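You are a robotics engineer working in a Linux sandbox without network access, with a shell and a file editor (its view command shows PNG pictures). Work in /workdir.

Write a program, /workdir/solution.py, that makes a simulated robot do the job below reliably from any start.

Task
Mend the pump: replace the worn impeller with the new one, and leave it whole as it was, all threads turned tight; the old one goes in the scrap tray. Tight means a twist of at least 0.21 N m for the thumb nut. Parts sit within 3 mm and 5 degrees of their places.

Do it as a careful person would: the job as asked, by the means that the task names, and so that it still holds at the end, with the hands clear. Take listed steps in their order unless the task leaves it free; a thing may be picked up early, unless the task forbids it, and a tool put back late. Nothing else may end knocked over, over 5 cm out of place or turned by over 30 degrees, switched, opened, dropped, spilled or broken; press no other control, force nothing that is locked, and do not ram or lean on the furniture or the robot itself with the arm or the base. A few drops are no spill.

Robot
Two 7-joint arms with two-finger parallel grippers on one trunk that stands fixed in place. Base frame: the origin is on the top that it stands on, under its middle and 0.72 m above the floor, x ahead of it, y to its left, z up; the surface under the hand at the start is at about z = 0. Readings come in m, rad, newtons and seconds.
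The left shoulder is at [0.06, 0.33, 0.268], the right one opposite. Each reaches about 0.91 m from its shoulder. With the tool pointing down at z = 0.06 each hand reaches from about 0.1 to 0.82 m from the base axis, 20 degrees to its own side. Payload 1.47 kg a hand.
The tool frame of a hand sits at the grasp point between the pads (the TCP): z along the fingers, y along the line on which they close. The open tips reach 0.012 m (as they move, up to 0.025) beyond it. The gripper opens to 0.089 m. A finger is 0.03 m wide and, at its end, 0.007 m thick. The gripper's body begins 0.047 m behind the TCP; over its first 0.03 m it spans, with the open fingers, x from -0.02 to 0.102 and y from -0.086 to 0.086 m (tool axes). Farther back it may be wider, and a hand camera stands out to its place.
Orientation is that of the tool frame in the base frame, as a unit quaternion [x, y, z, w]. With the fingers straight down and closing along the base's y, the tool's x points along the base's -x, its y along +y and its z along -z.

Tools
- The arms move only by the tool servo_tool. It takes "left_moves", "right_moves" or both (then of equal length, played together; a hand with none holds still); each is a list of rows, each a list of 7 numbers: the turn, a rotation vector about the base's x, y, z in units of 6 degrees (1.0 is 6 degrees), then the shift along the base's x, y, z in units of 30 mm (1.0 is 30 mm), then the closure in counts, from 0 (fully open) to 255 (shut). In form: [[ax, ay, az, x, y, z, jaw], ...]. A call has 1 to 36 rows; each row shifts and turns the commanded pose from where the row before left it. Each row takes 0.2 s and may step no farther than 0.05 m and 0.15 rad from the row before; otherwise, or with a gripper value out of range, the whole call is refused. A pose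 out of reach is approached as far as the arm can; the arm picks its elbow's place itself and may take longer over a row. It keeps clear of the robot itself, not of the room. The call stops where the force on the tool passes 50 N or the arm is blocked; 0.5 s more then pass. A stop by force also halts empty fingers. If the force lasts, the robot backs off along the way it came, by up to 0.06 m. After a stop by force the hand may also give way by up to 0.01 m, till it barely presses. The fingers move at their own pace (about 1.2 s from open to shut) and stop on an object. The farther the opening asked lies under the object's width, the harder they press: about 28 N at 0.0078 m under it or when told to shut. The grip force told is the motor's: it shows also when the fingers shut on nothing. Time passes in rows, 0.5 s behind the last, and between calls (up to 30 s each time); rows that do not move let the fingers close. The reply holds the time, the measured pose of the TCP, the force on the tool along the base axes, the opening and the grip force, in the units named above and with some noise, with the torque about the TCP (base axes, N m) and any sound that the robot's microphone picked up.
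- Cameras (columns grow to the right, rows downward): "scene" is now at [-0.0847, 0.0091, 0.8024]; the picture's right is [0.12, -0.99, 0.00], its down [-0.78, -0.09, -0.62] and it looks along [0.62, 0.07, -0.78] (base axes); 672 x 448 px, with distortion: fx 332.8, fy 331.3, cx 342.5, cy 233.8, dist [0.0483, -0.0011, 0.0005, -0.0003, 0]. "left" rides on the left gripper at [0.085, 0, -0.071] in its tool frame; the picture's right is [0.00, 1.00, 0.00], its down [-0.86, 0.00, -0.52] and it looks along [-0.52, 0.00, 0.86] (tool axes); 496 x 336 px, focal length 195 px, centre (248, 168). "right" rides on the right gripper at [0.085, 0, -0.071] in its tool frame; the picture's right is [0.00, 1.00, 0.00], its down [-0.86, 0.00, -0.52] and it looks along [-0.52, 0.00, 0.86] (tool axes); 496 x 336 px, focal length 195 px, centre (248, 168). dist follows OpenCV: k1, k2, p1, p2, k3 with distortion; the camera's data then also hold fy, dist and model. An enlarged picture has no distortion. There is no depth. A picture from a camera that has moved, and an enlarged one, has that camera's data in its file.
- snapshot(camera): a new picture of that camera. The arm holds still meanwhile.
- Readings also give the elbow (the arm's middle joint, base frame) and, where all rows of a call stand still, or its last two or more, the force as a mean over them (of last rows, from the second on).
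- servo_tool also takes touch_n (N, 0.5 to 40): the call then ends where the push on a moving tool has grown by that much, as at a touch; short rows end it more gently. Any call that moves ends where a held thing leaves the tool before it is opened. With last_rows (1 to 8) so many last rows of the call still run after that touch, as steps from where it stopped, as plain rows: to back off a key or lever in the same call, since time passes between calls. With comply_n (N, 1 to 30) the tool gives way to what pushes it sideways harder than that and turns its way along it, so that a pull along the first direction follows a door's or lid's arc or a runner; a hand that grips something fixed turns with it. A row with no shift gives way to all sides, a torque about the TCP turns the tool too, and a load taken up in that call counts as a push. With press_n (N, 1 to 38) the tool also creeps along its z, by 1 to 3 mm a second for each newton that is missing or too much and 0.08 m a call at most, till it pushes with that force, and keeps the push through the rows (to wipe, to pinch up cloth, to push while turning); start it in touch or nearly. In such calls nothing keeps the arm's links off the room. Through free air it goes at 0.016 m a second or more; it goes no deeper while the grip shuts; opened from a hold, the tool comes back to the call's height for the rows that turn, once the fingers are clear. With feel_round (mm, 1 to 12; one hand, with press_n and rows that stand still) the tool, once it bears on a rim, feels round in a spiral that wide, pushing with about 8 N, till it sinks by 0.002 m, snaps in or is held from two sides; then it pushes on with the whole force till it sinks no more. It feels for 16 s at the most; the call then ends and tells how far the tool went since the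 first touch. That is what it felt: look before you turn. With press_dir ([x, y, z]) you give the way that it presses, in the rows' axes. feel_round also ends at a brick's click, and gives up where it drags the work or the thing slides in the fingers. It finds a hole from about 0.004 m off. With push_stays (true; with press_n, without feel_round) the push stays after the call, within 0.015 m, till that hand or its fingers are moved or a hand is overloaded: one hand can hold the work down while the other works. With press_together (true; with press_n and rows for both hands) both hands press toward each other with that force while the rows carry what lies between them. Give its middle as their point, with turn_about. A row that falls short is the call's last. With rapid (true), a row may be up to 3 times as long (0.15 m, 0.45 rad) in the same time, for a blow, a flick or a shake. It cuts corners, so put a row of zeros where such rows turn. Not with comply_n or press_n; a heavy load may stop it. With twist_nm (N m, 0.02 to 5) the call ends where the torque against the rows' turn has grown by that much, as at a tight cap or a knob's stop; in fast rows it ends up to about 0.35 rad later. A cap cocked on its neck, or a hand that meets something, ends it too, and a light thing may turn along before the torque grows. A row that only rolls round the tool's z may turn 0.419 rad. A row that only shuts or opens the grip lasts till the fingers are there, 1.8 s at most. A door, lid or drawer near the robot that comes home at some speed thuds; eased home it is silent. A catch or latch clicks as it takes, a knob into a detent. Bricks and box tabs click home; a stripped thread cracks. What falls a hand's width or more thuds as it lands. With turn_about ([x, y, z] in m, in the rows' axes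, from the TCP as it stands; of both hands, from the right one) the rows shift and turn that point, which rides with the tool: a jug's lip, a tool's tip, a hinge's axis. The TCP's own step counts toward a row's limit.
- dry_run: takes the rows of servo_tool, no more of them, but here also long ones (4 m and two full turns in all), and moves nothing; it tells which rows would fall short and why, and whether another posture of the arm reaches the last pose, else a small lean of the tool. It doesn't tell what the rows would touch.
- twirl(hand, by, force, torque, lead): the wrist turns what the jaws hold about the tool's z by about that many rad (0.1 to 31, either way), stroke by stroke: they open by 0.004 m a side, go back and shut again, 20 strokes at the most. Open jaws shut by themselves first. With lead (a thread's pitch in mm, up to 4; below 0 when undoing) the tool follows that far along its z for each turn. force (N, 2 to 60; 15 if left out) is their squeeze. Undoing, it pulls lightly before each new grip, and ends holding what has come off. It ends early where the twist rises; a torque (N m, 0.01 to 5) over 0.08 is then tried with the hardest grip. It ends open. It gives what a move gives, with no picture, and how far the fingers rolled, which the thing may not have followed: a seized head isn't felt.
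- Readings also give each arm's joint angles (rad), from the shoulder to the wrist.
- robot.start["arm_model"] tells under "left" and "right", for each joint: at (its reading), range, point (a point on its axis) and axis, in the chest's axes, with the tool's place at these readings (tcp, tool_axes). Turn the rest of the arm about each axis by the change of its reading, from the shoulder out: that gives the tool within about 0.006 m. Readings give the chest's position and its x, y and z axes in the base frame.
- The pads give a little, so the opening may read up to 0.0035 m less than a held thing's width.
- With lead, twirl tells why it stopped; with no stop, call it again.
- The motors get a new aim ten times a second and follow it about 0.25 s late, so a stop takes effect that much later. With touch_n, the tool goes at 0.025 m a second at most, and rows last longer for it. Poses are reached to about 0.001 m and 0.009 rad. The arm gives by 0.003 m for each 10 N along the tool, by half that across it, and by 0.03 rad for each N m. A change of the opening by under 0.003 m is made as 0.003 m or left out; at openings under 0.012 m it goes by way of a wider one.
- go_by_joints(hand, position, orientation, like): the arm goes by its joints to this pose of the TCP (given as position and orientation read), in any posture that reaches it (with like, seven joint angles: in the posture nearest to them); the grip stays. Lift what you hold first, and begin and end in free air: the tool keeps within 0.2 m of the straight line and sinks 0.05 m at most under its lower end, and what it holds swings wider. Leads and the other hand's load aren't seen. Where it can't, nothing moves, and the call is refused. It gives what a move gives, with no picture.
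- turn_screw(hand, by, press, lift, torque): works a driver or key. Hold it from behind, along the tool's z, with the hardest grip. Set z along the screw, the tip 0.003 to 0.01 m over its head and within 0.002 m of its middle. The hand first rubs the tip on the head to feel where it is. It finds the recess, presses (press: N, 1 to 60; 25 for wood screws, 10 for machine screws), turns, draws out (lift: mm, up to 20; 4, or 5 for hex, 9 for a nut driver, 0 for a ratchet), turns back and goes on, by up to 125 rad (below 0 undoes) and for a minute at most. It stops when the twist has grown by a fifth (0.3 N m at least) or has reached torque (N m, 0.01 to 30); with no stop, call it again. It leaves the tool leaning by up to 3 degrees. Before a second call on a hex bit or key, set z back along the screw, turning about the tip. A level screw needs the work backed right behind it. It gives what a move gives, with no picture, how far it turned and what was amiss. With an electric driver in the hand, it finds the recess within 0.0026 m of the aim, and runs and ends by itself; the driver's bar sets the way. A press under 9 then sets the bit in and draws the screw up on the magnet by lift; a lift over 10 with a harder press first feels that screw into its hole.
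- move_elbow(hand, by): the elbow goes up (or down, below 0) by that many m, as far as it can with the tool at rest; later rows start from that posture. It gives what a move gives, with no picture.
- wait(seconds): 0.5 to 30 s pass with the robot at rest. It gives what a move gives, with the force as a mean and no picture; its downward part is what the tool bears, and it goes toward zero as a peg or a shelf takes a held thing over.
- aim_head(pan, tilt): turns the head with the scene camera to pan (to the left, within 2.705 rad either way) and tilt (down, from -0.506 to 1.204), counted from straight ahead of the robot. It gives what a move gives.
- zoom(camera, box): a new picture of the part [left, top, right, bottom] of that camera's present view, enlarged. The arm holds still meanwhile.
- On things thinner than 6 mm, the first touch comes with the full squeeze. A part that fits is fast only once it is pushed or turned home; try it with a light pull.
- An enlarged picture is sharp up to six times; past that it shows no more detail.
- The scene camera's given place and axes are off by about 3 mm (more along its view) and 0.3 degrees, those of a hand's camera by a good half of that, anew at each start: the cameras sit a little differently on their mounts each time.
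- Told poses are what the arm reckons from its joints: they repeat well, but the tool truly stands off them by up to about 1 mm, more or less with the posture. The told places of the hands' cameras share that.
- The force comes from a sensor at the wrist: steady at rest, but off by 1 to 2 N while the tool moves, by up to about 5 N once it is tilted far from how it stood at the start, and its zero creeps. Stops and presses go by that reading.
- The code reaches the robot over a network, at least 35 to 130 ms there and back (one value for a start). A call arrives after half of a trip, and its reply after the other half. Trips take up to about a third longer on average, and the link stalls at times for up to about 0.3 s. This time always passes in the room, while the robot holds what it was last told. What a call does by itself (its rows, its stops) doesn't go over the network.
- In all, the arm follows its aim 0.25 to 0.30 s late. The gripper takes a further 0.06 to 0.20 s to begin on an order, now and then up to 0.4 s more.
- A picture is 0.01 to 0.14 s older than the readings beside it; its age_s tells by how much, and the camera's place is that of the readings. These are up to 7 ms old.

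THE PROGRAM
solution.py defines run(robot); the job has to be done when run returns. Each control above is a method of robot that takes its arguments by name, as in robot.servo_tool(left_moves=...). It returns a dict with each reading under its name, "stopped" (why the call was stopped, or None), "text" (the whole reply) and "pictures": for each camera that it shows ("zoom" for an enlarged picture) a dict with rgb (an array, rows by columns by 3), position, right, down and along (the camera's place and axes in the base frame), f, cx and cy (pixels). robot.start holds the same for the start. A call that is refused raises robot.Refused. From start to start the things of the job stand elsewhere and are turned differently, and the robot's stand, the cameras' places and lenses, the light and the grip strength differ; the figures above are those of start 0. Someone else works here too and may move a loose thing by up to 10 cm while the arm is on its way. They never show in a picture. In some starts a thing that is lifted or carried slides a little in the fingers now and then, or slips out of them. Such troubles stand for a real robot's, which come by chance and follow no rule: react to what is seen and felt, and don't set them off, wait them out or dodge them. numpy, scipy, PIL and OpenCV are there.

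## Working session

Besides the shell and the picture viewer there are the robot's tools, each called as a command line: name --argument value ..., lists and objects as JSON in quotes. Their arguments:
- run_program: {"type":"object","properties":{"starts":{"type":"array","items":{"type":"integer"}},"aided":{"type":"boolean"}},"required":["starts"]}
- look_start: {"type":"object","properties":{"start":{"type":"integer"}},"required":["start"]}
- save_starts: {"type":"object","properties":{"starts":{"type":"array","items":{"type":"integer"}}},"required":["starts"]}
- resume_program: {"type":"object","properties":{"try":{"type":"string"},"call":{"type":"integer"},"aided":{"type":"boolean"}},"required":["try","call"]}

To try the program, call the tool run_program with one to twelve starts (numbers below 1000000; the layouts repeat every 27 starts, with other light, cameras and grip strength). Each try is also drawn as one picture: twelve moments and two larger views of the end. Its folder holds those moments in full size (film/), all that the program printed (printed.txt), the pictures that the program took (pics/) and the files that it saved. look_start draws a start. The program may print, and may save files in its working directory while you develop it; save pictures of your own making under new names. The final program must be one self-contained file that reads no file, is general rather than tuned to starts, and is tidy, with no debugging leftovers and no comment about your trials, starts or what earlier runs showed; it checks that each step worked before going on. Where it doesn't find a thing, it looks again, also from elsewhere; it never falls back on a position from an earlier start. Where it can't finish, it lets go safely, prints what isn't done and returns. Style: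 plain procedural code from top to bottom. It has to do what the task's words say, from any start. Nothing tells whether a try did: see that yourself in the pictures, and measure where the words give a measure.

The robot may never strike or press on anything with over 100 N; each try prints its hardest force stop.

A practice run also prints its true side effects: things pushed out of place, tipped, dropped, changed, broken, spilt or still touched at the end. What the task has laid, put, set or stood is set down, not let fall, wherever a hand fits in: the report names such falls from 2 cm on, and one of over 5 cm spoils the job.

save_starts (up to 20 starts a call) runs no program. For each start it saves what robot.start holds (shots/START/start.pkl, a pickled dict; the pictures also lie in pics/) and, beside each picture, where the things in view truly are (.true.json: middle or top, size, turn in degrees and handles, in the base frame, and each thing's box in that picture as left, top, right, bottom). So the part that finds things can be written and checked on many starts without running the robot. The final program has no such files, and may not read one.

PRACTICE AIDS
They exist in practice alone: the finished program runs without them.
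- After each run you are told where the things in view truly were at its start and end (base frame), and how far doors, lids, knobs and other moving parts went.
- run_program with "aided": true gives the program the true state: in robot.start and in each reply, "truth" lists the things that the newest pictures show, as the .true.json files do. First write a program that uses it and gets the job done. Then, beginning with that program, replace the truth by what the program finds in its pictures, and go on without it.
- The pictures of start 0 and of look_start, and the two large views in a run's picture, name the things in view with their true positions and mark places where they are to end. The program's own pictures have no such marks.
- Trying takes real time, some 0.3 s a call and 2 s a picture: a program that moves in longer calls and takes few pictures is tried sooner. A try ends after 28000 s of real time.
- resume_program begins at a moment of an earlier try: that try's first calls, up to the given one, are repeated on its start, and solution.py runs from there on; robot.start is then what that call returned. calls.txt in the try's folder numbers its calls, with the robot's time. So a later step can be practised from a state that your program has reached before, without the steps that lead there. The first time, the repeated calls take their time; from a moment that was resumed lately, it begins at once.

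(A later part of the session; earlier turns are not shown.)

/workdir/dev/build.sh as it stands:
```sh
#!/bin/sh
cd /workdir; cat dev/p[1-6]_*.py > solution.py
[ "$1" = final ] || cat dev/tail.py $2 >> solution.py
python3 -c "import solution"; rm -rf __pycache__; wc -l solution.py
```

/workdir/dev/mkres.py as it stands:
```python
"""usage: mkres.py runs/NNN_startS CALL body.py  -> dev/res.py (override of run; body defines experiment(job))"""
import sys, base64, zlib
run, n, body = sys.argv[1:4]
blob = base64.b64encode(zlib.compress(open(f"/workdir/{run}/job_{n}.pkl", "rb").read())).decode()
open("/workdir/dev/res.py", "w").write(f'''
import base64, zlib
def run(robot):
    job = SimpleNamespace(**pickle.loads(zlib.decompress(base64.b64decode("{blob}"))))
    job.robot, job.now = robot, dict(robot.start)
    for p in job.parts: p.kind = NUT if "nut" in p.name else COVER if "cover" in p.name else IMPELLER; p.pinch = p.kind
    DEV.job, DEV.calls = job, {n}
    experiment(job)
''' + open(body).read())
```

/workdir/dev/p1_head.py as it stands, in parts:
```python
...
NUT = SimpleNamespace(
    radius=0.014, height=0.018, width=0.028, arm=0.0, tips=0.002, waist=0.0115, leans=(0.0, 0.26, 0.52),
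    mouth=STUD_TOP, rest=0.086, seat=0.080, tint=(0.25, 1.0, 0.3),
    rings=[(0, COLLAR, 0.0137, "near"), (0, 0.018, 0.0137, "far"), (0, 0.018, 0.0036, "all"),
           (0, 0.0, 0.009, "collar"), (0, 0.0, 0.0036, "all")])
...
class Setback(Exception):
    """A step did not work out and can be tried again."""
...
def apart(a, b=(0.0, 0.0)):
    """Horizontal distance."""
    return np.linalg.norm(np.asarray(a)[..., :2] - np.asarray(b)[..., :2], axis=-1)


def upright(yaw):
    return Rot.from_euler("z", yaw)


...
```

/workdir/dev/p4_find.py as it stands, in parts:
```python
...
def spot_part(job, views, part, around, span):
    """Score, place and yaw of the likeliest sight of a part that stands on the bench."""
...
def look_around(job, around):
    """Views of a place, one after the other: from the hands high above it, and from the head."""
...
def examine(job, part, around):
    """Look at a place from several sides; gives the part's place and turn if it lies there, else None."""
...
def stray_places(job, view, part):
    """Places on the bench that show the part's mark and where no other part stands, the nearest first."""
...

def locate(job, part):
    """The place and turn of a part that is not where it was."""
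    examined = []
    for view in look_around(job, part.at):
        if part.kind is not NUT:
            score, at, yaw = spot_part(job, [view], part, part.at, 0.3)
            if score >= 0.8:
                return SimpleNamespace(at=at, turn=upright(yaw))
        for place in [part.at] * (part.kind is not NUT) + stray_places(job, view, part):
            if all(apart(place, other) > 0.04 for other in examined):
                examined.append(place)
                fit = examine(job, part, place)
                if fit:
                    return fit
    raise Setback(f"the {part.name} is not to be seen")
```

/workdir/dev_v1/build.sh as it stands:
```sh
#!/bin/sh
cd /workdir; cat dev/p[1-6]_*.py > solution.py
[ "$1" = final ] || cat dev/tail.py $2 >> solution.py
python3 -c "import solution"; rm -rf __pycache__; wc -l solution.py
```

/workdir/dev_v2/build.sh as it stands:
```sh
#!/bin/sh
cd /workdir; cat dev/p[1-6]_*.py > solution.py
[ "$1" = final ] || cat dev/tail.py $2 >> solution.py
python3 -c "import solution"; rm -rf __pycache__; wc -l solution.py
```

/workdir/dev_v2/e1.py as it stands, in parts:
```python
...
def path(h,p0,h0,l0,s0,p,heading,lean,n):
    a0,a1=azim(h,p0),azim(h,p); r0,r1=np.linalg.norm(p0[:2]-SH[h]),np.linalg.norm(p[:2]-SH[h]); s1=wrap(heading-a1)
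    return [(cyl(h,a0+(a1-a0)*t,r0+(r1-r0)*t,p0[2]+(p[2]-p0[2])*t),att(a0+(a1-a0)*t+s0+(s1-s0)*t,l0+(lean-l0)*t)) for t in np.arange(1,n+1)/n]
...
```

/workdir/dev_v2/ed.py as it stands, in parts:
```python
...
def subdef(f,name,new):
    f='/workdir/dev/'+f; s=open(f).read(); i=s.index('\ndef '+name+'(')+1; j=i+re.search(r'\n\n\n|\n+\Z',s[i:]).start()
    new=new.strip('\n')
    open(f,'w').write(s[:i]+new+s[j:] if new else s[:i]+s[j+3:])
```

View /workdir/runs/027_start109/film.png

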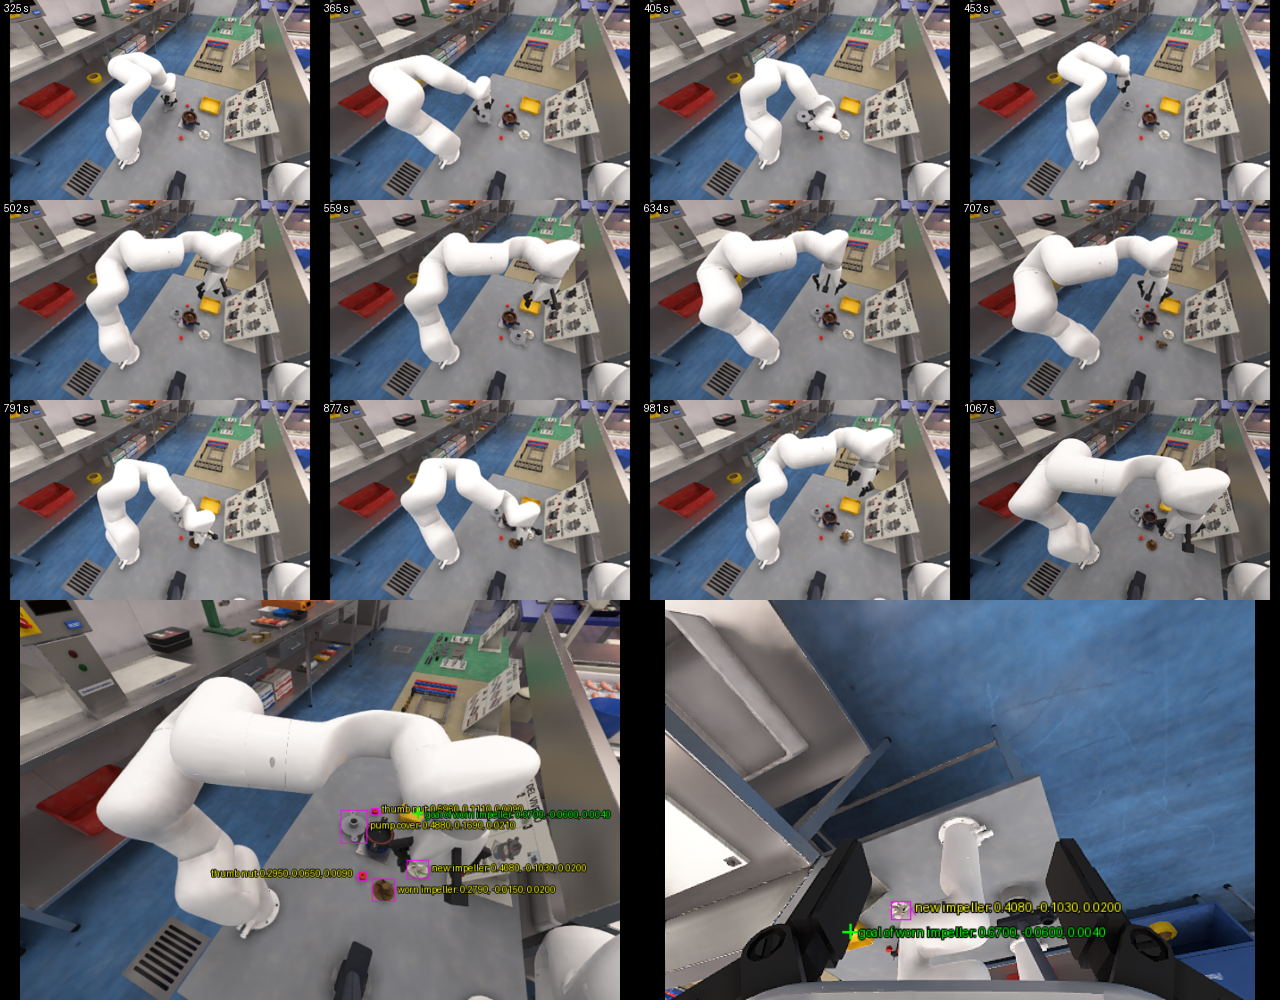

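```bash
cd /workdir; python3 - <<'E'
import sys; sys.path.insert(0,'/workdir/dev')
from ed import *
subdef('p4_find.py','locate','''def locate(job, part):
    """The place and turn of a part that is not where it was."""
    examined = []
    for view in look_around(job, part.at):
        places = stray_places(job, view, part)
        if part.kind is not NUT:
            score, at, yaw = spot_part(job, [view], part, part.at, 0.3)
            if score >= 0.8:
                return SimpleNamespace(at=at, turn=upright(yaw))
            places = [at] * int(score > 0.55) + [part.at] + places
        for place in places:
            if all(apart(place, other) > 0.04 for other in examined):
                examined.append(place)
                fit = examine(job, part, place)
                if fit:
                    return fit
    raise Setback(f"the {part.name} is not to be seen")
''')
E
ls runs/022_start116/job_* runs/022_start128/job_* runs/022_start123/job_* runs/022_start122/job_* runs/022_start114/job_* | tr '\n' ' '; for s in 116 128 111 119; do grep "calibrated" runs/022_start$s/log.txt | tail -1; done
(cat dev/e7.py; echo 'SEED = 3; PLAN = [("new",0.03,0.055)]*7') > /tmp/b.py; python3 dev/mkres.py runs/022_start109 203 /tmp/b.py; dev/build.sh x dev/res.py
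```

```text
runs/022_start114/job_0.pkl runs/022_start114/job_103.pkl runs/022_start114/job_165.pkl runs/022_start114/job_186.pkl runs/022_start114/job_209.pkl runs/022_start114/job_298.pkl runs/022_start114/job_320.pkl runs/022_start114/job_383.pkl runs/022_start114/job_40.pkl runs/022_start114/job_448.pkl runs/022_start114/job_7.pkl runs/022_start116/job_0.pkl runs/022_start116/job_100.pkl runs/022_start116/job_160.pkl runs/022_start116/job_177.pkl runs/022_start116/job_201.pkl runs/022_start116/job_226.pkl runs/022_start116/job_250.pkl runs/022_start116/job_318.pkl runs/022_start116/job_39.pkl runs/022_start116/job_396.pkl runs/022_start116/job_7.pkl runs/022_start122/job_0.pkl runs/022_start122/job_143.pkl runs/022_start122/job_209.pkl runs/022_start122/job_226.pkl runs/022_start122/job_253.pkl runs/022_start122/job_279.pkl runs/022_start122/job_304.pkl runs/022_start122/job_372.pkl runs/022_start122/job_38.pkl runs/022_start122/job_460.pkl runs/022_start122/job_6.pkl runs/022_start123/job_0.pkl runs/022_start123/job_159.pkl runs/022_start123/job_176.pkl runs/022_start123/job_367.pkl runs/022_start123/job_38.pkl runs/022_start123/job_6.pkl runs/022_start123/job_98.pkl runs/022_start128/job_0.pkl runs/022_start128/job_101.pkl runs/022_start128/job_162.pkl runs/022_start128/job_179.pkl runs/022_start128/job_203.pkl runs/022_start128/job_232.pkl runs/022_start128/job_279.pkl runs/022_start128/job_345.pkl runs/022_start128/job_39.pkl runs/022_start128/job_416.pkl runs/022_start128/job_7.pkl [  73.9 #39]   calibrated [-0.7, -1.5, 0.2, 0.2, 0.3, 0.4] at [451.1, 58.5, 72.0] yaw -179.97 share 0.92
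[  71.8 #39]   calibrated [-0.4, 0.7, -1.2, -3.1, -0.2, -0.0] at [191.1, -0.6, 72.0] yaw 90.06 share 0.87
[  73.2 #40]   calibrated [-0.2, -1.4, 3.7, 1.2, 1.3, 0.8] at [549.5, 60.5, 72.0] yaw 179.91 share 0.90
[  73.6 #40]   calibrated [-0.4, -0.9, -0.6, -1.9, -0.3, -0.1] at [189.2, 0.8, 72.0] yaw 90.00 share 0.93
1705 solution.py
```

resume_program --try "022_start109" --call 203 --aided true

```text
start 109: the program ran to its end; ended at 1102 s after 403 calls; force stops 0; side effects: none; picture: runs/028_start109/film.png
truly, at the start (base frame, m): new impeller middle [0.393, -0.076, 0.02], turned 152.0 degrees; pump cover middle [0.45, 0.06, 0.09], turned 180.0 degrees; thumb nut middle [0.518, 0.06, 0.089], turned 180.0 degrees; thumb nut middle [0.382, 0.06, 0.089], turned 180.0 degrees; worn impeller middle [0.45, 0.06, 0.072], turned 180.0 degrees; scrap top [0.67, -0.06, 0.004], turned 180.0 degrees; leaflet middle [0.603, -0.284, 0.133], turned -176.0 degrees
truly, at the end (base frame, m): new impeller middle [0.37, 0.216, 0.02], turned 8.0 degrees; pump cover middle [0.536, 0.261, 0.018], turned 178.0 degrees; thumb nut middle [0.596, 0.111, 0.009], turned -123.0 degrees; thumb nut middle [0.295, 0.065, 0.009], turned 4.0 degrees; worn impeller middle [0.676, -0.063, 0.024], turned -180.0 degrees; scrap top [0.67, -0.06, 0.004], turned 180.0 degrees
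```

```bash
cd /workdir; grep -v "dry:\|elbow\|snapshot" runs/028_start109/log.txt | cut -c1-200 | head -120
```

```text
[ 363.5 #205]   choose_grasp ('new impeller', ('left', [3.93, 0.0]))
[ 367.1 #207]   look new impeller v001 at [392.7, -76.7, 0.0] moved [3.6, 1.2] share 0.92 err [-0.3, -0.7, 0.0] true tilt 0 yaw 152.0
[ 387.5 #220] DROPPED new impeller 32 85 -> ([0.438, 0.251, 0.02], 'tilt', 131, 'from pump', 193)
[ 392.2 #226]   spot_part ('new impeller', 0.64, [421.8, 252.4, 0.0])
[ 403.9 #234]   lying new impeller ['v003', 'v004'] cpu 12 ([428.5, 262.4, 36.3], 'tilt 133 share 0.82', 'err [-0.9, -0.5, 2.7] true tilt 131 yaw -156.0')
[ 417.4 #236]   choose_righting ('left', 'heading -0.94 leans -0.26 0.84 end 0.00')
[ 422.5 #238]   look new impeller v005 at [429.5, 261.5, 36.3] moved [1.0, -0.9] share 0.96 err [0.0, -1.4, 2.7] true tilt 131 yaw -156.0
[ 433.5 #246]   lifted ([0.437, 0.251, 0.027], 131) 0.0699
[ 452.4 #253]    stop {'touch_n': 4}  [358.9, 203.9, 43.1] [0.9, 1.6, -0.5] 0.03 0.0699 
[ 452.4 #254]   before swing [358.9, 203.9, 43.1] ([0.34, 0.186, 0.04], 68) 0.0699
[ 457.1 #255]    note {'touch_n': 25} None [374.6, 217.1, 25.8] [0.8, 2.6, 7.8] -0.04 0.0699 
[ 457.1 #256]   after swing [374.6, 217.1, 25.8] ([0.37, 0.213, 0.028], 14) [0.8, 2.6, 7.8] 0.0699
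[ 461.2 #258]   let_go ('new impeller', [403.6, 245.8, 10.2])
[ 465.1 #262]   spot_part ('new impeller', 1.14, [370.0, 209.0, 0.0])
[ 465.1 #262] FETCHED [370.0, 209.0, 0.0]
[ 466.5 #264]   choose_grasp ('new impeller', ('left', [-0.79, -0.0]))
[ 469.6 #266]   look new impeller v007 at [369.4, 210.6, 0.0] moved [-0.6, 1.6] share 0.93 err [-0.6, -1.4, 0.0] true tilt 0 yaw 156.0
[ 489.1 #278] DROPPED new impeller 50 209 -> ([0.426, 0.051, 0.095], 'tilt', 31, 'from pump', 24)
[ 496.2 #284]   spot_part ('new impeller', 0.5, [423.6, -236.3, 0.0])
[ 507.1 #292]   lying new impeller ['v009', 'v010'] cpu 12 ([417.8, 46.2, 83.4], 'tilt 151 share 0.55', 'err [-17.2, -8.3, -29.1] true tilt 31 yaw 172.0')
[ 524.0 #296]   lying new impeller ['v011', 'v012'] cpu 12 ([416.5, 45.5, 80.7], 'tilt 28 share 0.57', 'err [-0.8, -2.4, 3.4] true tilt 31 yaw 172.0')
[ 524.0 #296]   lying new impeller ['v013', 'v014'] cpu 13 ([416.0, 45.6, 80.0], 'tilt 28 share 0.64', 'err [-1.2, -2.0, 2.7] true tilt 31 yaw 172.0')
[ 549.9 #298]   choose_righting ('left', 'heading 0.37 leans -0.49 0.00 end 0.00')
[ 553.0 #300]   look new impeller v015 at [419.4, 47.1, 80.0] moved [3.3, 1.5] share 0.62 err [2.2, -0.5, 2.7] true tilt 31 yaw 172.0
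[ 576.6 #313]    stop {'touch_n': 4}  [371.0, 214.5, 53.1] [-0.3, 0.8, 0.4] 0.02 0.022 
[ 580.1 #315]   let_go ('new impeller', [371.1, 214.5, 4.6])
[ 587.4 #319]   spot_part ('new impeller', 1.13, [371.1, 211.5, 0.0])
[ 587.4 #319] FETCHED [371.1, 211.5, 0.0]
[ 588.7 #321]   choose_grasp ('new impeller', ('left', [-0.79, -0.0]))
[ 591.9 #323]   look new impeller v017 at [370.3, 213.4, 0.0] moved [-0.8, 1.9] share 0.93 err [-1.7, -1.6, 0.0] true tilt 0 yaw 170.0
[ 611.7 #336] DROPPED new impeller 32 156 -> ([0.421, 0.097, 0.092], 'tilt', 0, 'from pump', 48)
[ 618.2 #342]   spot_part ('new impeller', 0.41, [554.6, -195.4, 0.0])
[ 629.0 #350]   lying new impeller ['v019', 'v020'] cpu 16 ([420.1, 94.9, 75.2], 'tilt 0 share 0.72', 'err [-1.0, -2.1, 3.2] true tilt 0 yaw 167.0')
[ 646.4 #352]   choose_righting ('left', 'heading 4.71 leans -0.00 0.00 end 0.00')
[ 651.5 #354]   look new impeller v021 at [420.3, 93.9, 75.2] moved [0.3, -1.1] share 0.91 err [-0.7, -3.1, 3.2] true tilt 0 yaw 167.0
[ 677.0 #370]    stop {'touch_n': 4}  [369.4, 215.3, 51.3] [0.2, 0.6, 0.7] 0.02 0.0217 
[ 680.5 #372]   let_go ('new impeller', [369.7, 215.0, 2.8])
[ 684.9 #376]   spot_part ('new impeller', 1.14, [369.7, 215.0, 0.0])
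[ 684.9 #376] FETCHED [369.7, 215.0, 0.0]
[ 686.2 #378]   choose_grasp ('new impeller', ('left', [-0.79, -0.0]))
[ 689.3 #380]   look new impeller v023 at [368.7, 217.1, 0.0] moved [-0.9, 2.1] share 0.91 err [-1.3, -0.9, 0.0] true tilt 0 yaw 168.0
[ 707.7 #391] DROPPED new impeller 42 57 -> ([0.515, 0.188, 0.02], 'tilt', 131, 'from pump', 145)
[ 714.2 #397]   spot_part ('new impeller', 0.63, [522.7, 189.7, 0.0])
[ 725.5 #405]   lying new impeller ['v025', 'v026'] cpu 20 ([529.4, 186.2, 36.7], 'tilt 133 share 0.81', 'err [-0.3, -2.1, 3.1] true tilt 131 yaw 123.0')
[ 746.7 #407]   choose_righting ('left', 'heading 0.02 leans 0.52 -0.58 end 0.00')
[ 750.2 #409]   look new impeller v027 at [529.8, 185.6, 36.7] moved [0.4, -0.6] share 0.77 err [0.1, -2.6, 3.1] true tilt 131 yaw 123.0
[ 763.3 #419]   lifted ([0.515, 0.186, 0.028], 131) 0.0699
[ 781.5 #426]    stop {'touch_n': 4}  [352.5, 215.1, 43.3] [-0.6, 1.5, 0.5] 0.13 0.0699 
[ 781.5 #427]   before swing [352.5, 215.1, 43.3] ([0.327, 0.215, 0.04], 68) 0.0699
[ 785.5 #428]    note {'touch_n': 25} None [373.7, 214.8, 25.9] [1.1, 2.5, 8.7] -0.05 0.0699 
[ 785.5 #429]   after swing [373.7, 214.8, 25.9] ([0.365, 0.215, 0.029], 16) [1.1, 2.5, 8.7] 0.0699
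[ 789.5 #431]   let_go ('new impeller', [411.8, 214.8, -0.2])
[ 796.6 #435]   spot_part ('new impeller', 1.17, [367.0, 215.0, 0.0])
[ 796.6 #435] FETCHED [367.0, 215.0, 0.0]
[ 797.9 #437]   choose_grasp ('new impeller', ('left', [-0.79, -0.0]))
[ 801.0 #439]   look new impeller v029 at [366.9, 216.6, 0.0] moved [-0.1, 1.6] share 0.96 err [-1.1, -1.4, 0.0] true tilt 0 yaw 37.0
[ 820.2 #451] DROPPED new impeller 48 41 -> ([0.485, 0.09, 0.092], 'tilt', 0, 'from pump', 48)
[ 826.7 #457]   spot_part ('new impeller', 0.75, [515.7, 123.0, 0.0])
[ 837.7 #465]   lying new impeller ['v031', 'v032'] cpu 16 ([484.8, 88.7, 75.5], 'tilt 0 share 0.79', 'err [-0.1, -1.3, 3.5] true tilt 0 yaw 34.0')
[ 854.3 #467]   choose_righting ('left', 'heading 5.50 leans 0.00 0.00 end 0.00')
[ 859.0 #469]   look new impeller v033 at [485.4, 87.7, 75.5] moved [0.4, -1.1] share 0.80 err [0.4, -2.3, 3.5] true tilt 0 yaw 34.0
[ 883.0 #483]    stop {'touch_n': 4}  [371.1, 213.9, 52.3] [-0.3, 1.1, 0.9] 0.01 0.0217 
[ 886.4 #485]   let_go ('new impeller', [371.0, 214.0, 3.8])
[ 891.9 #489]   spot_part ('new impeller', 1.11, [371.0, 214.0, 0.0])
[ 891.9 #489] FETCHED [371.0, 214.0, 0.0]
[ 893.2 #491]   choose_grasp ('new impeller', ('left', [-0.79, -0.0]))
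[ 896.6 #493]   look new impeller v035 at [369.1, 214.4, 0.0] moved [-1.9, 0.4] share 0.93 err [-0.9, -1.6, 0.0] true tilt 0 yaw 34.0
[ 918.1 #508] DROPPED new impeller 40 186 -> ([0.473, 0.077, 0.072], 'tilt', 180, 'from pump', 30)
[ 925.3 #514]   spot_part ('new impeller', 0.62, [517.6, 123.2, 0.0])
[ 936.7 #522]   lying new impeller ['v037', 'v038'] cpu 16 ([472.4, 75.9, 96.4], 'tilt 179 share 0.87', 'err [-0.9, -1.2, 4.4] true tilt 180 yaw 151.0')
[ 953.6 #524]   choose_righting ('left', 'heading 5.50 leans -0.50 1.42 end 0.00')
[ 958.5 #526]   look new impeller v039 at [474.1, 73.3, 96.4] moved [2.2, -2.4] share 0.80 err [1.1, -3.7, 4.4] true tilt 180 yaw 151.0
[ 970.2 #534]   lifted ([0.471, 0.077, 0.081], 179) 0.0695
[ 986.1 #540]    stop {'touch_n': 4}  [381.0, 222.0, 41.9] [-0.6, 2.5, 3.8] -0.29 0.0695 
[ 986.1 #541]   before swing [381.0, 222.0, 41.9] ([0.41, 0.239, 0.043], 70) 0.0695
[ 992.4 #542]    note {'touch_n': 25} None [367.9, 212.4, 30.6] [-2.6, 2.1, 12.8] 0.08 0.0703 
[ 992.4 #543]   after swing [367.9, 212.4, 30.6] ([0.377, 0.219, 0.024], 7) [-2.6, 2.1, 12.8] 0.0703
[ 996.5 #545]   let_go ('new impeller', [335.9, 193.8, 37.9])
[1004.0 #549]   spot_part ('new impeller', 1.12, [376.0, 218.0, 0.0])
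[1004.0 #549] FETCHED [376.0, 218.0, 0.0]
[1005.3 #551]   choose_grasp ('new impeller', ('left', [-0.52, -0.0]))
[1008.8 #553]   look new impeller v041 at [375.1, 217.5, 0.0] moved [-0.9, -0.5] share 0.87 err [-0.9, -1.5, 0.0] true tilt 0 yaw 9.0
[1029.7 #567] DROPPED new impeller 41 211 -> ([0.415, 0.038, 0.092], 'tilt', 0, 'from pump', 40)
[1037.0 #573]   spot_part ('new impeller', 0.52, [420.3, -232.8, 0.0])
[1048.0 #581]   lying new impeller ['v043', 'v044'] cpu 15 ([414.3, 36.6, 75.1], 'tilt 0 share 0.85', 'err [-0.8, -1.4, 3.1] true tilt 0 yaw 8.0')
[1064.0 #583]   choose_righting ('left', 'heading 5.50 leans 0.00 0.00 end 0.00')
[1068.1 #585]   look new impeller v045 at [414.7, 35.6, 75.1] moved [0.5, -1.0] share 0.81 err [-0.3, -2.4, 3.1] true tilt 0 yaw 8.0
[1093.2 #600]    stop {'touch_n': 4}  [370.4, 214.8, 52.0] [-0.6, 0.8, 1.1] 0.02 0.0217 
[1096.7 #602]   let_go ('new impeller', [370.6, 214.6, 3.5])
[1102.0 #606]   spot_part ('new impeller', 1.12, [370.6, 214.6, 0.0])
[1102.0 #606] FETCHED [370.6, 214.6, 0.0]
```

```bash
cd /workdir; rm -rf dev_v3; cp -r dev dev_v3; dev/build.sh
```

```text
1662 solution.py
```

run_program --starts '[135,137,139,140,142,144,147,148,151,152,154,159]'

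```text
start 135: the program ran to its end; ended at 749 s after 413 calls; force stops 0; side effects: none; picture: runs/029_start135/film.png
truly, at the start (base frame, m): new impeller middle [0.669, 0.108, 0.02], turned -52.0 degrees; pump cover middle [0.45, 0.06, 0.09], turned 180.0 degrees; thumb nut middle [0.518, 0.06, 0.089], turned 180.0 degrees; thumb nut middle [0.382, 0.06, 0.089], turned 180.0 degrees; worn impeller middle [0.45, 0.06, 0.072], turned 180.0 degrees; scrap top [0.67, -0.06, 0.004], turned 180.0 degrees; leaflet middle [0.646, -0.262, 0.133], turned 180.0 degrees; scrap tray middle [0.67, -0.06, 0.018], turned 180.0 degrees
truly, at the end (base frame, m): new impeller middle [0.45, 0.059, 0.072], turned -52.0 degrees; pump cover middle [0.45, 0.059, 0.09], turned 180.0 degrees; thumb nut middle [0.518, 0.06, 0.089], turned -138.0 degrees; thumb nut middle [0.382, 0.06, 0.089], turned -11.0 degrees; worn impeller middle [0.675, -0.06, 0.024], turned -180.0 degrees; scrap top [0.67, -0.06, 0.004], turned 180.0 degrees
749.4 The pump is mended.

start 137: the program ran to its end; ended at 759 s after 477 calls; force stops 0; side effects: none; picture: runs/029_start137/film.png
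truly, at the start (base frame, m): new impeller middle [0.09, 0.17, 0.02], turned 156.0 degrees; pump cover middle [0.24, 0.05, 0.09], turned -90.0 degrees; thumb nut middle [0.24, 0.118, 0.089], turned -90.0 degrees; thumb nut middle [0.24, -0.018, 0.089], turned -90.0 degrees; worn impeller middle [0.24, 0.05, 0.072], turned -90.0 degrees; scrap top [0.297, 0.228, 0.004], turned 166.0 degrees; leaflet middle [0.553, 0.134, 0.133], turned -100.0 degrees; scrap tray middle [0.297, 0.228, 0.018], turned 166.0 degrees
truly, at the end (base frame, m): new impeller middle [0.24, 0.05, 0.072], turned -174.0 degrees; pump cover middle [0.239, 0.05, 0.09], turned -90.0 degrees; thumb nut middle [0.24, 0.118, 0.089], turned 112.0 degrees; thumb nut middle [0.24, -0.018, 0.089], turned 99.0 degrees; worn impeller middle [0.295, 0.232, 0.024], turned -91.0 degrees; scrap top [0.297, 0.228, 0.004], turned 166.0 degrees
758.6 The pump is mended.

start 139: the program ran to its end; ended at 765 s after 417 calls; force stops 0; side effects: none; picture: runs/029_start139/film.png
truly, at the start (base frame, m): new impeller middle [0.389, 0.39, 0.02], turned -81.0 degrees; pump cover middle [0.311, 0.255, 0.09], turned -135.0 degrees; thumb nut middle [0.359, 0.303, 0.089], turned -135.0 degrees; thumb nut middle [0.263, 0.207, 0.089], turned -135.0 degrees; worn impeller middle [0.311, 0.255, 0.072], turned -135.0 degrees; scrap top [0.551, 0.325, 0.004], turned -135.0 degrees; leaflet middle [0.617, 0.105, 0.133], turned -136.0 degrees; scrap tray middle [0.551, 0.325, 0.018], turned -135.0 degrees
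truly, at the end (base frame, m): new impeller middle [0.311, 0.254, 0.072], turned -81.0 degrees; pump cover middle [0.311, 0.254, 0.09], turned -135.0 degrees; thumb nut middle [0.359, 0.303, 0.089], turned -8.0 degrees; thumb nut middle [0.263, 0.207, 0.089], turned -113.0 degrees; worn impeller middle [0.556, 0.326, 0.024], turned -75.0 degrees; scrap top [0.551, 0.325, 0.004], turned -135.0 degrees
764.7 The pump is mended.

start 140: the program ran to its end; ended at 752 s after 459 calls; force stops 0; side effects: none; picture: runs/029_start140/film.png
truly, at the start (base frame, m): new impeller middle [0.686, -0.243, 0.02], turned -163.0 degrees; pump cover middle [0.396, -0.17, 0.09], turned 135.0 degrees; thumb nut middle [0.444, -0.218, 0.089], turned 135.0 degrees; thumb nut middle [0.348, -0.122, 0.089], turned 135.0 degrees; worn impeller middle [0.396, -0.17, 0.072], turned 135.0 degrees; scrap top [0.467, -0.41, 0.004], turned 135.0 degrees; leaflet middle [0.321, -0.537, 0.133], turned 135.0 degrees; scrap tray middle [0.467, -0.41, 0.018], turned 135.0 degrees
truly, at the end (base frame, m): new impeller middle [0.396, -0.17, 0.072], turned -163.0 degrees; pump cover middle [0.396, -0.169, 0.09], turned 135.0 degrees; thumb nut middle [0.444, -0.218, 0.089], turned 86.0 degrees; thumb nut middle [0.348, -0.122, 0.089], turned -143.0 degrees; worn impeller middle [0.47, -0.405, 0.024], turned 135.0 degrees; scrap top [0.467, -0.41, 0.004], turned 135.0 degrees; clipper lever middle [0.025, -0.951, 0.56], turned to -45.0 degrees (shut -45.0, open 8.0)
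truly, parts that move: clipper lever turns from -45 (shut) to 8 (open) degrees: -45 at the start, -45 to -45 on the way, -45 at the end
319.4 Setback: the worn impeller slipped out of the fingers
752.3 The pump is mended.

start 142: the program ran to its end; ended at 781 s after 465 calls; force stops 0; side effects: none; picture: runs/029_start142/film.png
truly, at the start (base frame, m): new impeller middle [0.18, 0.316, 0.02], turned -55.0 degrees; pump cover middle [0.311, 0.255, 0.09], turned -135.0 degrees; thumb nut middle [0.359, 0.303, 0.089], turned -135.0 degrees; thumb nut middle [0.263, 0.207, 0.089], turned -135.0 degrees; worn impeller middle [0.311, 0.255, 0.072], turned -135.0 degrees; scrap top [0.472, 0.368, 0.004], turned 89.0 degrees; scrap tray middle [0.472, 0.368, 0.018], turned 89.0 degrees; leaflet middle [0.673, 0.137, 0.133], turned -129.0 degrees
truly, at the end (base frame, m): new impeller middle [0.311, 0.255, 0.072], turned -130.0 degrees; pump cover middle [0.311, 0.254, 0.09], turned -135.0 degrees; thumb nut middle [0.359, 0.303, 0.089], turned -7.0 degrees; thumb nut middle [0.263, 0.207, 0.089], turned -82.0 degrees; worn impeller middle [0.475, 0.371, 0.024], turned -135.0 degrees; scrap top [0.472, 0.368, 0.004], turned 89.0 degrees
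781.3 The pump is mended.

start 144: the program ran to its end; ended at 713 s after 420 calls; force stops 0; side effects: none; picture: runs/029_start144/film.png
truly, at the start (base frame, m): new impeller middle [0.449, 0.201, 0.02], turned -109.0 degrees; pump cover middle [0.45, 0.06, 0.09], turned 180.0 degrees; thumb nut middle [0.518, 0.06, 0.089], turned 180.0 degrees; thumb nut middle [0.382, 0.06, 0.089], turned 180.0 degrees; worn impeller middle [0.45, 0.06, 0.072], turned 180.0 degrees; scrap top [0.675, 0.078, 0.004], turned -145.0 degrees; leaflet middle [0.696, -0.217, 0.133], turned -180.0 degrees; scrap tray middle [0.675, 0.078, 0.018], turned -145.0 degrees
truly, at the end (base frame, m): new impeller middle [0.45, 0.06, 0.072], turned -108.0 degrees; pump cover middle [0.45, 0.06, 0.09], turned 180.0 degrees; thumb nut middle [0.518, 0.06, 0.089], turned 153.0 degrees; thumb nut middle [0.382, 0.06, 0.089], turned -8.0 degrees; worn impeller middle [0.676, 0.073, 0.024], turned 180.0 degrees; scrap top [0.675, 0.078, 0.004], turned -145.0 degrees
712.9 The pump is mended.

start 147: the program ran to its end; ended at 746 s after 419 calls; force stops 0; side effects: none; picture: runs/029_start147/film.png
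truly, at the start (base frame, m): new impeller middle [0.648, 0.181, 0.02], turned -134.0 degrees; pump cover middle [0.45, 0.06, 0.09], turned 180.0 degrees; thumb nut middle [0.518, 0.06, 0.089], turned 180.0 degrees; thumb nut middle [0.382, 0.06, 0.089], turned 180.0 degrees; worn impeller middle [0.45, 0.06, 0.072], turned 180.0 degrees; scrap top [0.67, -0.06, 0.004], turned 180.0 degrees; leaflet middle [0.626, -0.265, 0.133], turned -179.0 degrees; scrap tray middle [0.67, -0.06, 0.018], turned 180.0 degrees
truly, at the end (base frame, m): new impeller middle [0.45, 0.059, 0.072], turned -134.0 degrees; pump cover middle [0.45, 0.059, 0.09], turned 180.0 degrees; thumb nut middle [0.518, 0.06, 0.089], turned -164.0 degrees; thumb nut middle [0.382, 0.06, 0.089], turned -1.0 degrees; worn impeller middle [0.674, -0.066, 0.024], turned 179.0 degrees; scrap top [0.67, -0.06, 0.004], turned 180.0 degrees
746.3 The pump is mended.

start 148: the program ran to its end; ended at 765 s after 483 calls; force stops 0; side effects: none; picture: runs/029_start148/film.png
truly, at the start (base frame, m): new impeller middle [0.064, 0.126, 0.02], turned 90.0 degrees; pump cover middle [0.24, 0.05, 0.09], turned -90.0 degrees; thumb nut middle [0.24, 0.118, 0.089], turned -90.0 degrees; thumb nut middle [0.24, -0.018, 0.089], turned -90.0 degrees; worn impeller middle [0.24, 0.05, 0.072], turned -90.0 degrees; scrap top [0.306, 0.207, 0.004], turned -92.0 degrees; leaflet middle [0.521, 0.112, 0.133], turned -87.0 degrees; scrap tray middle [0.306, 0.207, 0.018], turned -92.0 degrees
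truly, at the end (base frame, m): new impeller middle [0.24, 0.05, 0.072], turned 15.0 degrees; pump cover middle [0.241, 0.05, 0.09], turned -90.0 degrees; thumb nut middle [0.24, 0.118, 0.089], turned 98.0 degrees; thumb nut middle [0.24, -0.018, 0.089], turned 93.0 degrees; worn impeller middle [0.305, 0.211, 0.024], turned -90.0 degrees; scrap top [0.306, 0.207, 0.004], turned -92.0 degrees
765.2 The pump is mended.

start 151: the program ran to its end; ended at 845 s after 465 calls; force stops 0; side effects: none; picture: runs/029_start151/film.png
truly, at the start (base frame, m): new impeller middle [0.345, 0.191, 0.02], turned -59.0 degrees; pump cover middle [0.35, 0.06, 0.09], turned 180.0 degrees; thumb nut middle [0.418, 0.06, 0.089], turned 180.0 degrees; thumb nut middle [0.282, 0.06, 0.089], turned 180.0 degrees; worn impeller middle [0.35, 0.06, 0.072], turned 180.0 degrees; scrap top [0.57, -0.06, 0.004], turned 180.0 degrees; leaflet middle [0.571, -0.28, 0.133], turned -175.0 degrees; scrap tray middle [0.57, -0.06, 0.018], turned 180.0 degrees
truly, at the end (base frame, m): new impeller middle [0.35, 0.06, 0.072], turned -59.0 degrees; pump cover middle [0.351, 0.06, 0.09], turned 180.0 degrees; thumb nut middle [0.418, 0.06, 0.089], turned 63.0 degrees; thumb nut middle [0.282, 0.06, 0.089], turned -142.0 degrees; worn impeller middle [0.571, -0.054, 0.024], turned -178.0 degrees; scrap top [0.57, -0.06, 0.004], turned 180.0 degrees
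358.5 Setback: the worn impeller slipped out of the fingers
845.4 The pump is mended.

start 152: the program ran to its end; ended at 823 s after 444 calls; force stops 0; side effects: none; picture: runs/029_start152/film.png
truly, at the start (base frame, m): new impeller middle [0.315, -0.102, 0.02], turned 174.0 degrees; pump cover middle [0.35, 0.06, 0.09], turned 180.0 degrees; thumb nut middle [0.418, 0.06, 0.089], turned 180.0 degrees; thumb nut middle [0.282, 0.06, 0.089], turned 180.0 degrees; worn impeller middle [0.35, 0.06, 0.072], turned 180.0 degrees; scrap top [0.57, -0.06, 0.004], turned 180.0 degrees; leaflet middle [0.56, -0.288, 0.133], turned -176.0 degrees; scrap tray middle [0.57, -0.06, 0.018], turned 180.0 degrees
truly, at the end (base frame, m): new impeller middle [0.35, 0.06, 0.072], turned 174.0 degrees; pump cover middle [0.35, 0.06, 0.09], turned 180.0 degrees; thumb nut middle [0.418, 0.06, 0.089], turned 36.0 degrees; thumb nut middle [0.282, 0.06, 0.089], turned 169.0 degrees; worn impeller middle [0.575, -0.053, 0.024], turned 179.0 degrees; scrap top [0.57, -0.06, 0.004], turned 180.0 degrees
360.1 Setback: the fingers missed the new impeller
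822.6 The pump is mended.

start 154: the program ran to its end; ended at 763 s after 415 calls; force stops 0; side effects: none; picture: runs/029_start154/film.png
truly, at the start (base frame, m): new impeller middle [0.55, 0.164, 0.02], turned -124.0 degrees; pump cover middle [0.55, 0.06, 0.09], turned 180.0 degrees; thumb nut middle [0.618, 0.06, 0.089], turned 180.0 degrees; thumb nut middle [0.482, 0.06, 0.089], turned 180.0 degrees; scrap top [0.751, 0.001, 0.004], turned 161.0 degrees; leaflet middle [0.632, -0.218, 0.133], turned -179.0 degrees
truly, at the end (base frame, m): pump cover middle [0.55, 0.06, 0.09], turned -180.0 degrees; thumb nut middle [0.618, 0.06, 0.089], turned -147.0 degrees; thumb nut middle [0.482, 0.06, 0.089], turned -5.0 degrees; worn impeller middle [0.756, -0.001, 0.024], turned -164.0 degrees; scrap top [0.751, 0.001, 0.004], turned 161.0 degrees
763.1 The pump is mended.

start 159: the program ran to its end; ended at 238 s after 318 calls; force stops 0; side effects: none; picture: runs/029_start159/film.png
truly, at the start (base frame, m): new impeller middle [0.262, 0.405, 0.02], turned -11.0 degrees; pump cover middle [0.24, 0.255, 0.09], turned -135.0 degrees; thumb nut middle [0.288, 0.303, 0.089], turned -135.0 degrees; thumb nut middle [0.192, 0.207, 0.089], turned -135.0 degrees; worn impeller middle [0.24, 0.255, 0.072], turned -135.0 degrees; scrap top [0.481, 0.325, 0.004], turned -135.0 degrees; leaflet middle [0.505, 0.085, 0.133], turned -135.0 degrees; scrap tray middle [0.481, 0.325, 0.018], turned -135.0 degrees
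truly, at the end (base frame, m): new impeller middle [0.262, 0.405, 0.02], turned -11.0 degrees; pump cover middle [0.24, 0.255, 0.09], turned -135.0 degrees; thumb nut middle [0.355, 0.171, 0.009], turned -148.0 degrees; thumb nut middle [0.192, 0.207, 0.089], turned -135.0 degrees; worn impeller middle [0.24, 0.255, 0.072], turned -135.0 degrees; scrap top [0.481, 0.325, 0.004], turned -135.0 degrees
184.1 Setback: neither hand can get at the thumb nut
194.2 Setback: neither hand can get at the thumb nut
199.5 Setback: neither hand can get at the thumb nut
204.6 Setback: neither hand can get at the thumb nut
209.5 Setback: neither hand can get at the thumb nut
214.7 Setback: neither hand can get at the thumb nut
219.4 Setback: neither hand can get at the thumb nut
224.0 Setback: neither hand can get at the thumb nut
237.9 Not done: take off the second nut; take off the cover; lay the worn impeller in the scrap tray; fit the new im
```

```bash
cd /workdir; grep -v "snapshot" runs/029_start159/log.txt | cut -c1-200 | head -90; ls runs/029_start159/job*
```

```text
[   0.0 #0] == survey dry runs 0
[  16.0 #6]   spot_tray (np.float64(1.17), [480.0, 330.0, 0.0])
[  16.0 #6]   spot_part ('new impeller', 0.77, [264.8, 403.0, 0.0])
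[  19.5 #7]    elbow left [-13.0, 265.0, 548.9] -> [10.1, 268.1, 555.0] 3.5s None
[  29.5 #11]   spot_part ('new impeller', 1.03, [264.8, 403.0, 0.0])
[  29.5 #11] == measure_pump dry runs 3
[  31.2 #12]    elbow left [-75.1, 337.0, 533.1] -> [-56.0, 375.1, 538.1] 1.7s None
[  41.6 #27]   look pump v003 at [241.2, 254.6, 72.0] moved [-3.6, 0.5] share 0.96 
[  41.6 #27]   look pump v004 at [240.8, 256.7, 72.0] moved [-4.0, 2.7] share 0.87 
[  41.6 #27]   look pump v005 at [237.8, 255.3, 72.0] moved [-7.0, 1.3] share 0.89 
[  41.6 #27]   calibrated [1.6, 0.5, -1.1, 0.7, 0.9, 0.1] at [239.8, 255.6, 72.0] yaw 44.80 share 0.87
[  51.0 #30]    elbow right [-20.9, -265.9, 547.1] -> [56.0, -280.2, 560.8] 1.5s None
      dry: : row 11, 12 (row 11: the arm would meet the other arm; short by 0.181 m and 0.0 rad; no clear posture reaches
[  51.0 #31] == set_aside thumb nut dry runs 10
[  52.0 #33]   choose_grasp ('thumb nut', ('right', [1.57, 0.0]))
[  61.9 #36]   look thumb nut v006 at [289.1, 303.6, 80.0] moved [1.1, 0.1] share 1.00 
      dry: : row 5, 6, 7 (row 5: the arm would meet the other arm; short by 0.0 m and 0.367 rad; another posture of the a
[  80.6 #51]    note {} None [289.7, 301.7, 109.3] [-3.2, -10.7, 4.6] -0.01 0.0275 
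[  82.1 #52]    stop {'touch_n': 8}  [289.7, 301.6, 109.3] [1.1, -1.2, -0.1] 0.03 0.0275 
[  91.3 #57]    note {} None [289.4, 302.0, 110.5] [-3.2, -7.9, 3.7] -0.01 0.0273 
[  92.7 #58]    stop {'touch_n': 8}  [289.4, 301.9, 110.5] [-0.7, -4.5, -0.1] 0.02 0.0273 
[ 103.3 #64]    stop {'touch_n': 8}  [289.8, 301.9, 111.0] [0.0, -4.1, -0.2] 0.0 0.0279 
[ 113.4 #70]    stop {'touch_n': 8}  [289.8, 301.9, 111.5] [-0.7, -4.2, -0.4] 0.0 0.0273 
[ 124.4 #76]    stop {'touch_n': 8}  [289.9, 302.0, 111.5] [-0.6, -4.3, 0.0] 0.0 0.0279 
[ 134.2 #81]    note {} None [290.4, 301.6, 112.7] [-2.8, -7.7, 3.1] -0.01 0.0273 
[ 135.9 #82]    stop {'touch_n': 8}  [290.4, 301.6, 112.6] [-0.8, -2.5, -0.2] 0.04 0.0273 
[ 146.2 #88]    stop {'touch_n': 8}  [290.0, 301.6, 113.8] [-0.9, -2.3, -0.2] 0.0 0.0279 
[ 156.6 #94]    stop {'touch_n': 8}  [290.4, 301.6, 114.6] [-0.9, -2.6, -0.2] 0.02 0.0273 
[ 179.0 #105]    stop {'touch_n': 4}  [353.4, 170.9, 28.9] [-0.1, 0.1, 0.5] 0.0 0.0279 
[ 182.6 #107]   let_go ('thumb nut', [355.0, 171.0, -0.1])
[ 182.6 #107] == set_aside thumb nut dry runs 16
[ 184.1 #108]    elbow right [24.1, -73.0, 412.9] -> [116.9, -129.0, 480.0] 1.5s None
      dry: : row 3, 4 (row 3: the arm would meet the other arm; short by 0.016 m and 0.122 rad; another posture of the ar
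      dry: : row 3, 4, 5 (row 3: the arm would meet the other arm; short by 0.017 m and 0.105 rad; another posture of the
      dry: : row 2, 3, 4 (row 2: the arm would meet the other arm; short by 0.015 m and 0.07 rad; another posture of the 
      dry: : row 2, 3, 4 (row 2: the arm would meet the other arm; short by 0.012 m and 0.035 rad; another posture of the
      dry: : row 2, 4 (row 2: the arm would meet the other arm; short by 0.004 m and 0.0 rad; another posture of the arm 
      dry: : row 4 (row 4: the arm would meet the other arm; short by 0.058 m and 0.0 rad; another posture of the arm rea
      dry: : row 5, 6, 7, 8 (row 5: the arm would meet the other arm; short by 0.03 m and 0.611 rad; another posture of t
      dry: : row 4 (row 4: the arm would meet the other arm; short by 0.07 m and 0.0 rad; another posture of the arm reac
      dry: : row 5, 6, 7, 8 (row 5: the arm would meet the other arm; short by 0.032 m and 0.716 rad; another posture of 
      dry: : row 3, 4, 5 (row 3: the arm would meet the other arm; short by 0.01 m and 0.087 rad; another posture of the 
      dry: : row 4 (row 4: the arm would meet the other arm; short by 0.058 m and 0.0 rad; another posture of the arm rea
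      dry: : row 5, 6, 7, 8 (row 5: the arm would meet the other arm; short by 0.032 m and 0.75 rad; no clear posture rea
      dry: : row 2, 3 (row 2: the arm would meet the other arm; short by 0.008 m and 0.035 rad; another posture of the ar
      dry: : row 4, 5, 6, 7 (row 4: the arm would meet the other arm; short by 0.018 m and 0.332 rad; another posture of 
      dry: : row 9 (row 9: the arm would meet the other arm; short by 0.07 m and 0.035 rad; no clear posture reaches the 
      dry: : row 3, 4, 5 (row 3: the arm would meet the other arm; short by 0.005 m and 0.035 rad; another posture of the
      dry: : row 7, 8, 9 (row 7: the arm would meet the other arm; short by 0.002 m and 0.087 rad; no clear posture reach
      dry: : row 4, 5, 6 (row 4: the arm would meet the other arm; short by 0.021 m and 0.244 rad; another posture of the
      dry: : row 4, 5, 6, 7 (row 4: the arm would meet the other arm; short by 0.013 m and 0.209 rad; another posture of 
      dry: : row 4, 5, 6 (row 4: the arm would meet the other arm; short by 0.032 m and 0.401 rad; another posture of the
      dry: : row 4, 5, 6, 7 (row 4: the arm would meet the other arm; short by 0.006 m and 0.105 rad; no clear posture re
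      dry: : row 4, 5, 6 (row 4: the arm would meet the other arm; short by 0.04 m and 0.576 rad; another posture of the 
[ 184.1 #130]   choose_grasp ('thumb nut', None)
Setback: neither hand can get at the thumb nut
[ 194.2 #134]    elbow right [101.1, -154.0, 505.1] -> [126.0, -170.0, 510.0] 1.1s None
      dry: : row 3, 4 (row 3: the arm would meet the other arm; short by 0.016 m and 0.122 rad; another posture of the ar
      dry: : row 3, 4, 5 (row 3: the arm would meet the other arm; short by 0.017 m and 0.105 rad; another posture of the
      dry: : row 2, 3, 4 (row 2: the arm would meet the other arm; short by 0.015 m and 0.07 rad; another posture of the 
      dry: : row 2, 3, 4 (row 2: the arm would meet the other arm; short by 0.012 m and 0.035 rad; another posture of the
      dry: : row 2, 3, 4 (row 2: the arm would meet the other arm; short by 0.004 m and 0.0 rad; no clear posture reaches
      dry: : row 4 (row 4: the arm would meet the other arm; short by 0.067 m and 0.0 rad; no clear posture reaches the l
      dry: : row 5, 6, 7, 8 (row 5: the arm would meet the other arm; short by 0.03 m and 0.611 rad; another posture of t
      dry: : row 4 (row 4: the arm would meet the other arm; short by 0.07 m and 0.0 rad; no clear posture reaches the la
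      dry: : row 5, 6, 7, 8 (row 5: the arm would meet the other arm; short by 0.032 m and 0.716 rad; another posture of 
      dry: : row 3, 4, 5 (row 3: the arm would meet the other arm; short by 0.01 m and 0.087 rad; another posture of the 
      dry: : row 4 (row 4: the arm would meet the other arm; short by 0.061 m and 0.0 rad; no clear posture reaches the l
      dry: : row 5, 6, 7, 8 (row 5: the arm would meet the other arm; short by 0.032 m and 0.75 rad; no clear posture rea
      dry: : row 2, 3, 4 (row 2: the arm would meet the other arm; short by 0.008 m and 0.035 rad; no clear posture reach
      dry: : row 4, 5, 6, 7 (row 4: the arm would meet the other arm; short by 0.017 m and 0.332 rad; another posture of 
      dry: : row 9 (row 9: the arm would meet the other arm; short by 0.068 m and 0.035 rad; no clear posture reaches the
      dry: : row 3, 4, 5 (row 3: the arm would meet the other arm; short by 0.005 m and 0.035 rad; no clear posture reach
      dry: : row 7, 8, 9 (row 7: the arm would meet the other arm; short by 0.002 m and 0.087 rad; no clear posture reach
      dry: : row 4, 5, 6 (row 4: the arm would meet the other arm; short by 0.021 m and 0.244 rad; another posture of the
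      dry: : row 4, 5, 6, 7 (row 4: the arm would meet the other arm; short by 0.013 m and 0.209 rad; another posture of 
      dry: : row 4, 5, 6 (row 4: the arm would meet the other arm; short by 0.032 m and 0.401 rad; another posture of the
      dry: : row 4, 5, 6, 7 (row 4: the arm would meet the other arm; short by 0.006 m and 0.105 rad; another posture of 
      dry: : row 4, 5, 6 (row 4: the arm would meet the other arm; short by 0.04 m and 0.576 rad; another posture of the 
[ 194.2 #156]   choose_grasp ('thumb nut', None)
Setback: neither hand can get at the thumb nut
      dry: : row 3, 4 (row 3: the arm would meet the other arm; short by 0.016 m and 0.122 rad; another posture of the ar
      dry: : row 3, 4, 5 (row 3: the arm would meet the other arm; short by 0.017 m and 0.105 rad; another posture of the
      dry: : row 2, 3, 4 (row 2: the arm would meet the other arm; short by 0.015 m and 0.07 rad; another posture of the 
      dry: : row 2, 3, 4 (row 2: the arm would meet the other arm; short by 0.012 m and 0.035 rad; another posture of the
      dry: : row 2, 3, 4 (row 2: the arm would meet the other arm; short by 0.004 m and 0.0 rad; no clear posture reaches
      dry: : row 4 (row 4: the arm would meet the other arm; short by 0.058 m and 0.0 rad; no clear posture reaches the l
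      dry: : row 5, 6, 7, 8 (row 5: the arm would meet the other arm; short by 0.03 m and 0.611 rad; another posture of t
      dry: : row 4 (row 4: the arm would meet the other arm; short by 0.07 m and 0.0 rad; no clear posture reaches the la
      dry: : row 5, 6, 7, 8 (row 5: the arm would meet the other arm; short by 0.033 m and 0.716 rad; another posture of 
runs/029_start159/job_0.pkl
runs/029_start159/job_107.pkl
runs/029_start159/job_11.pkl
runs/029_start159/job_31.pkl
runs/029_start159/job_312.pkl
```

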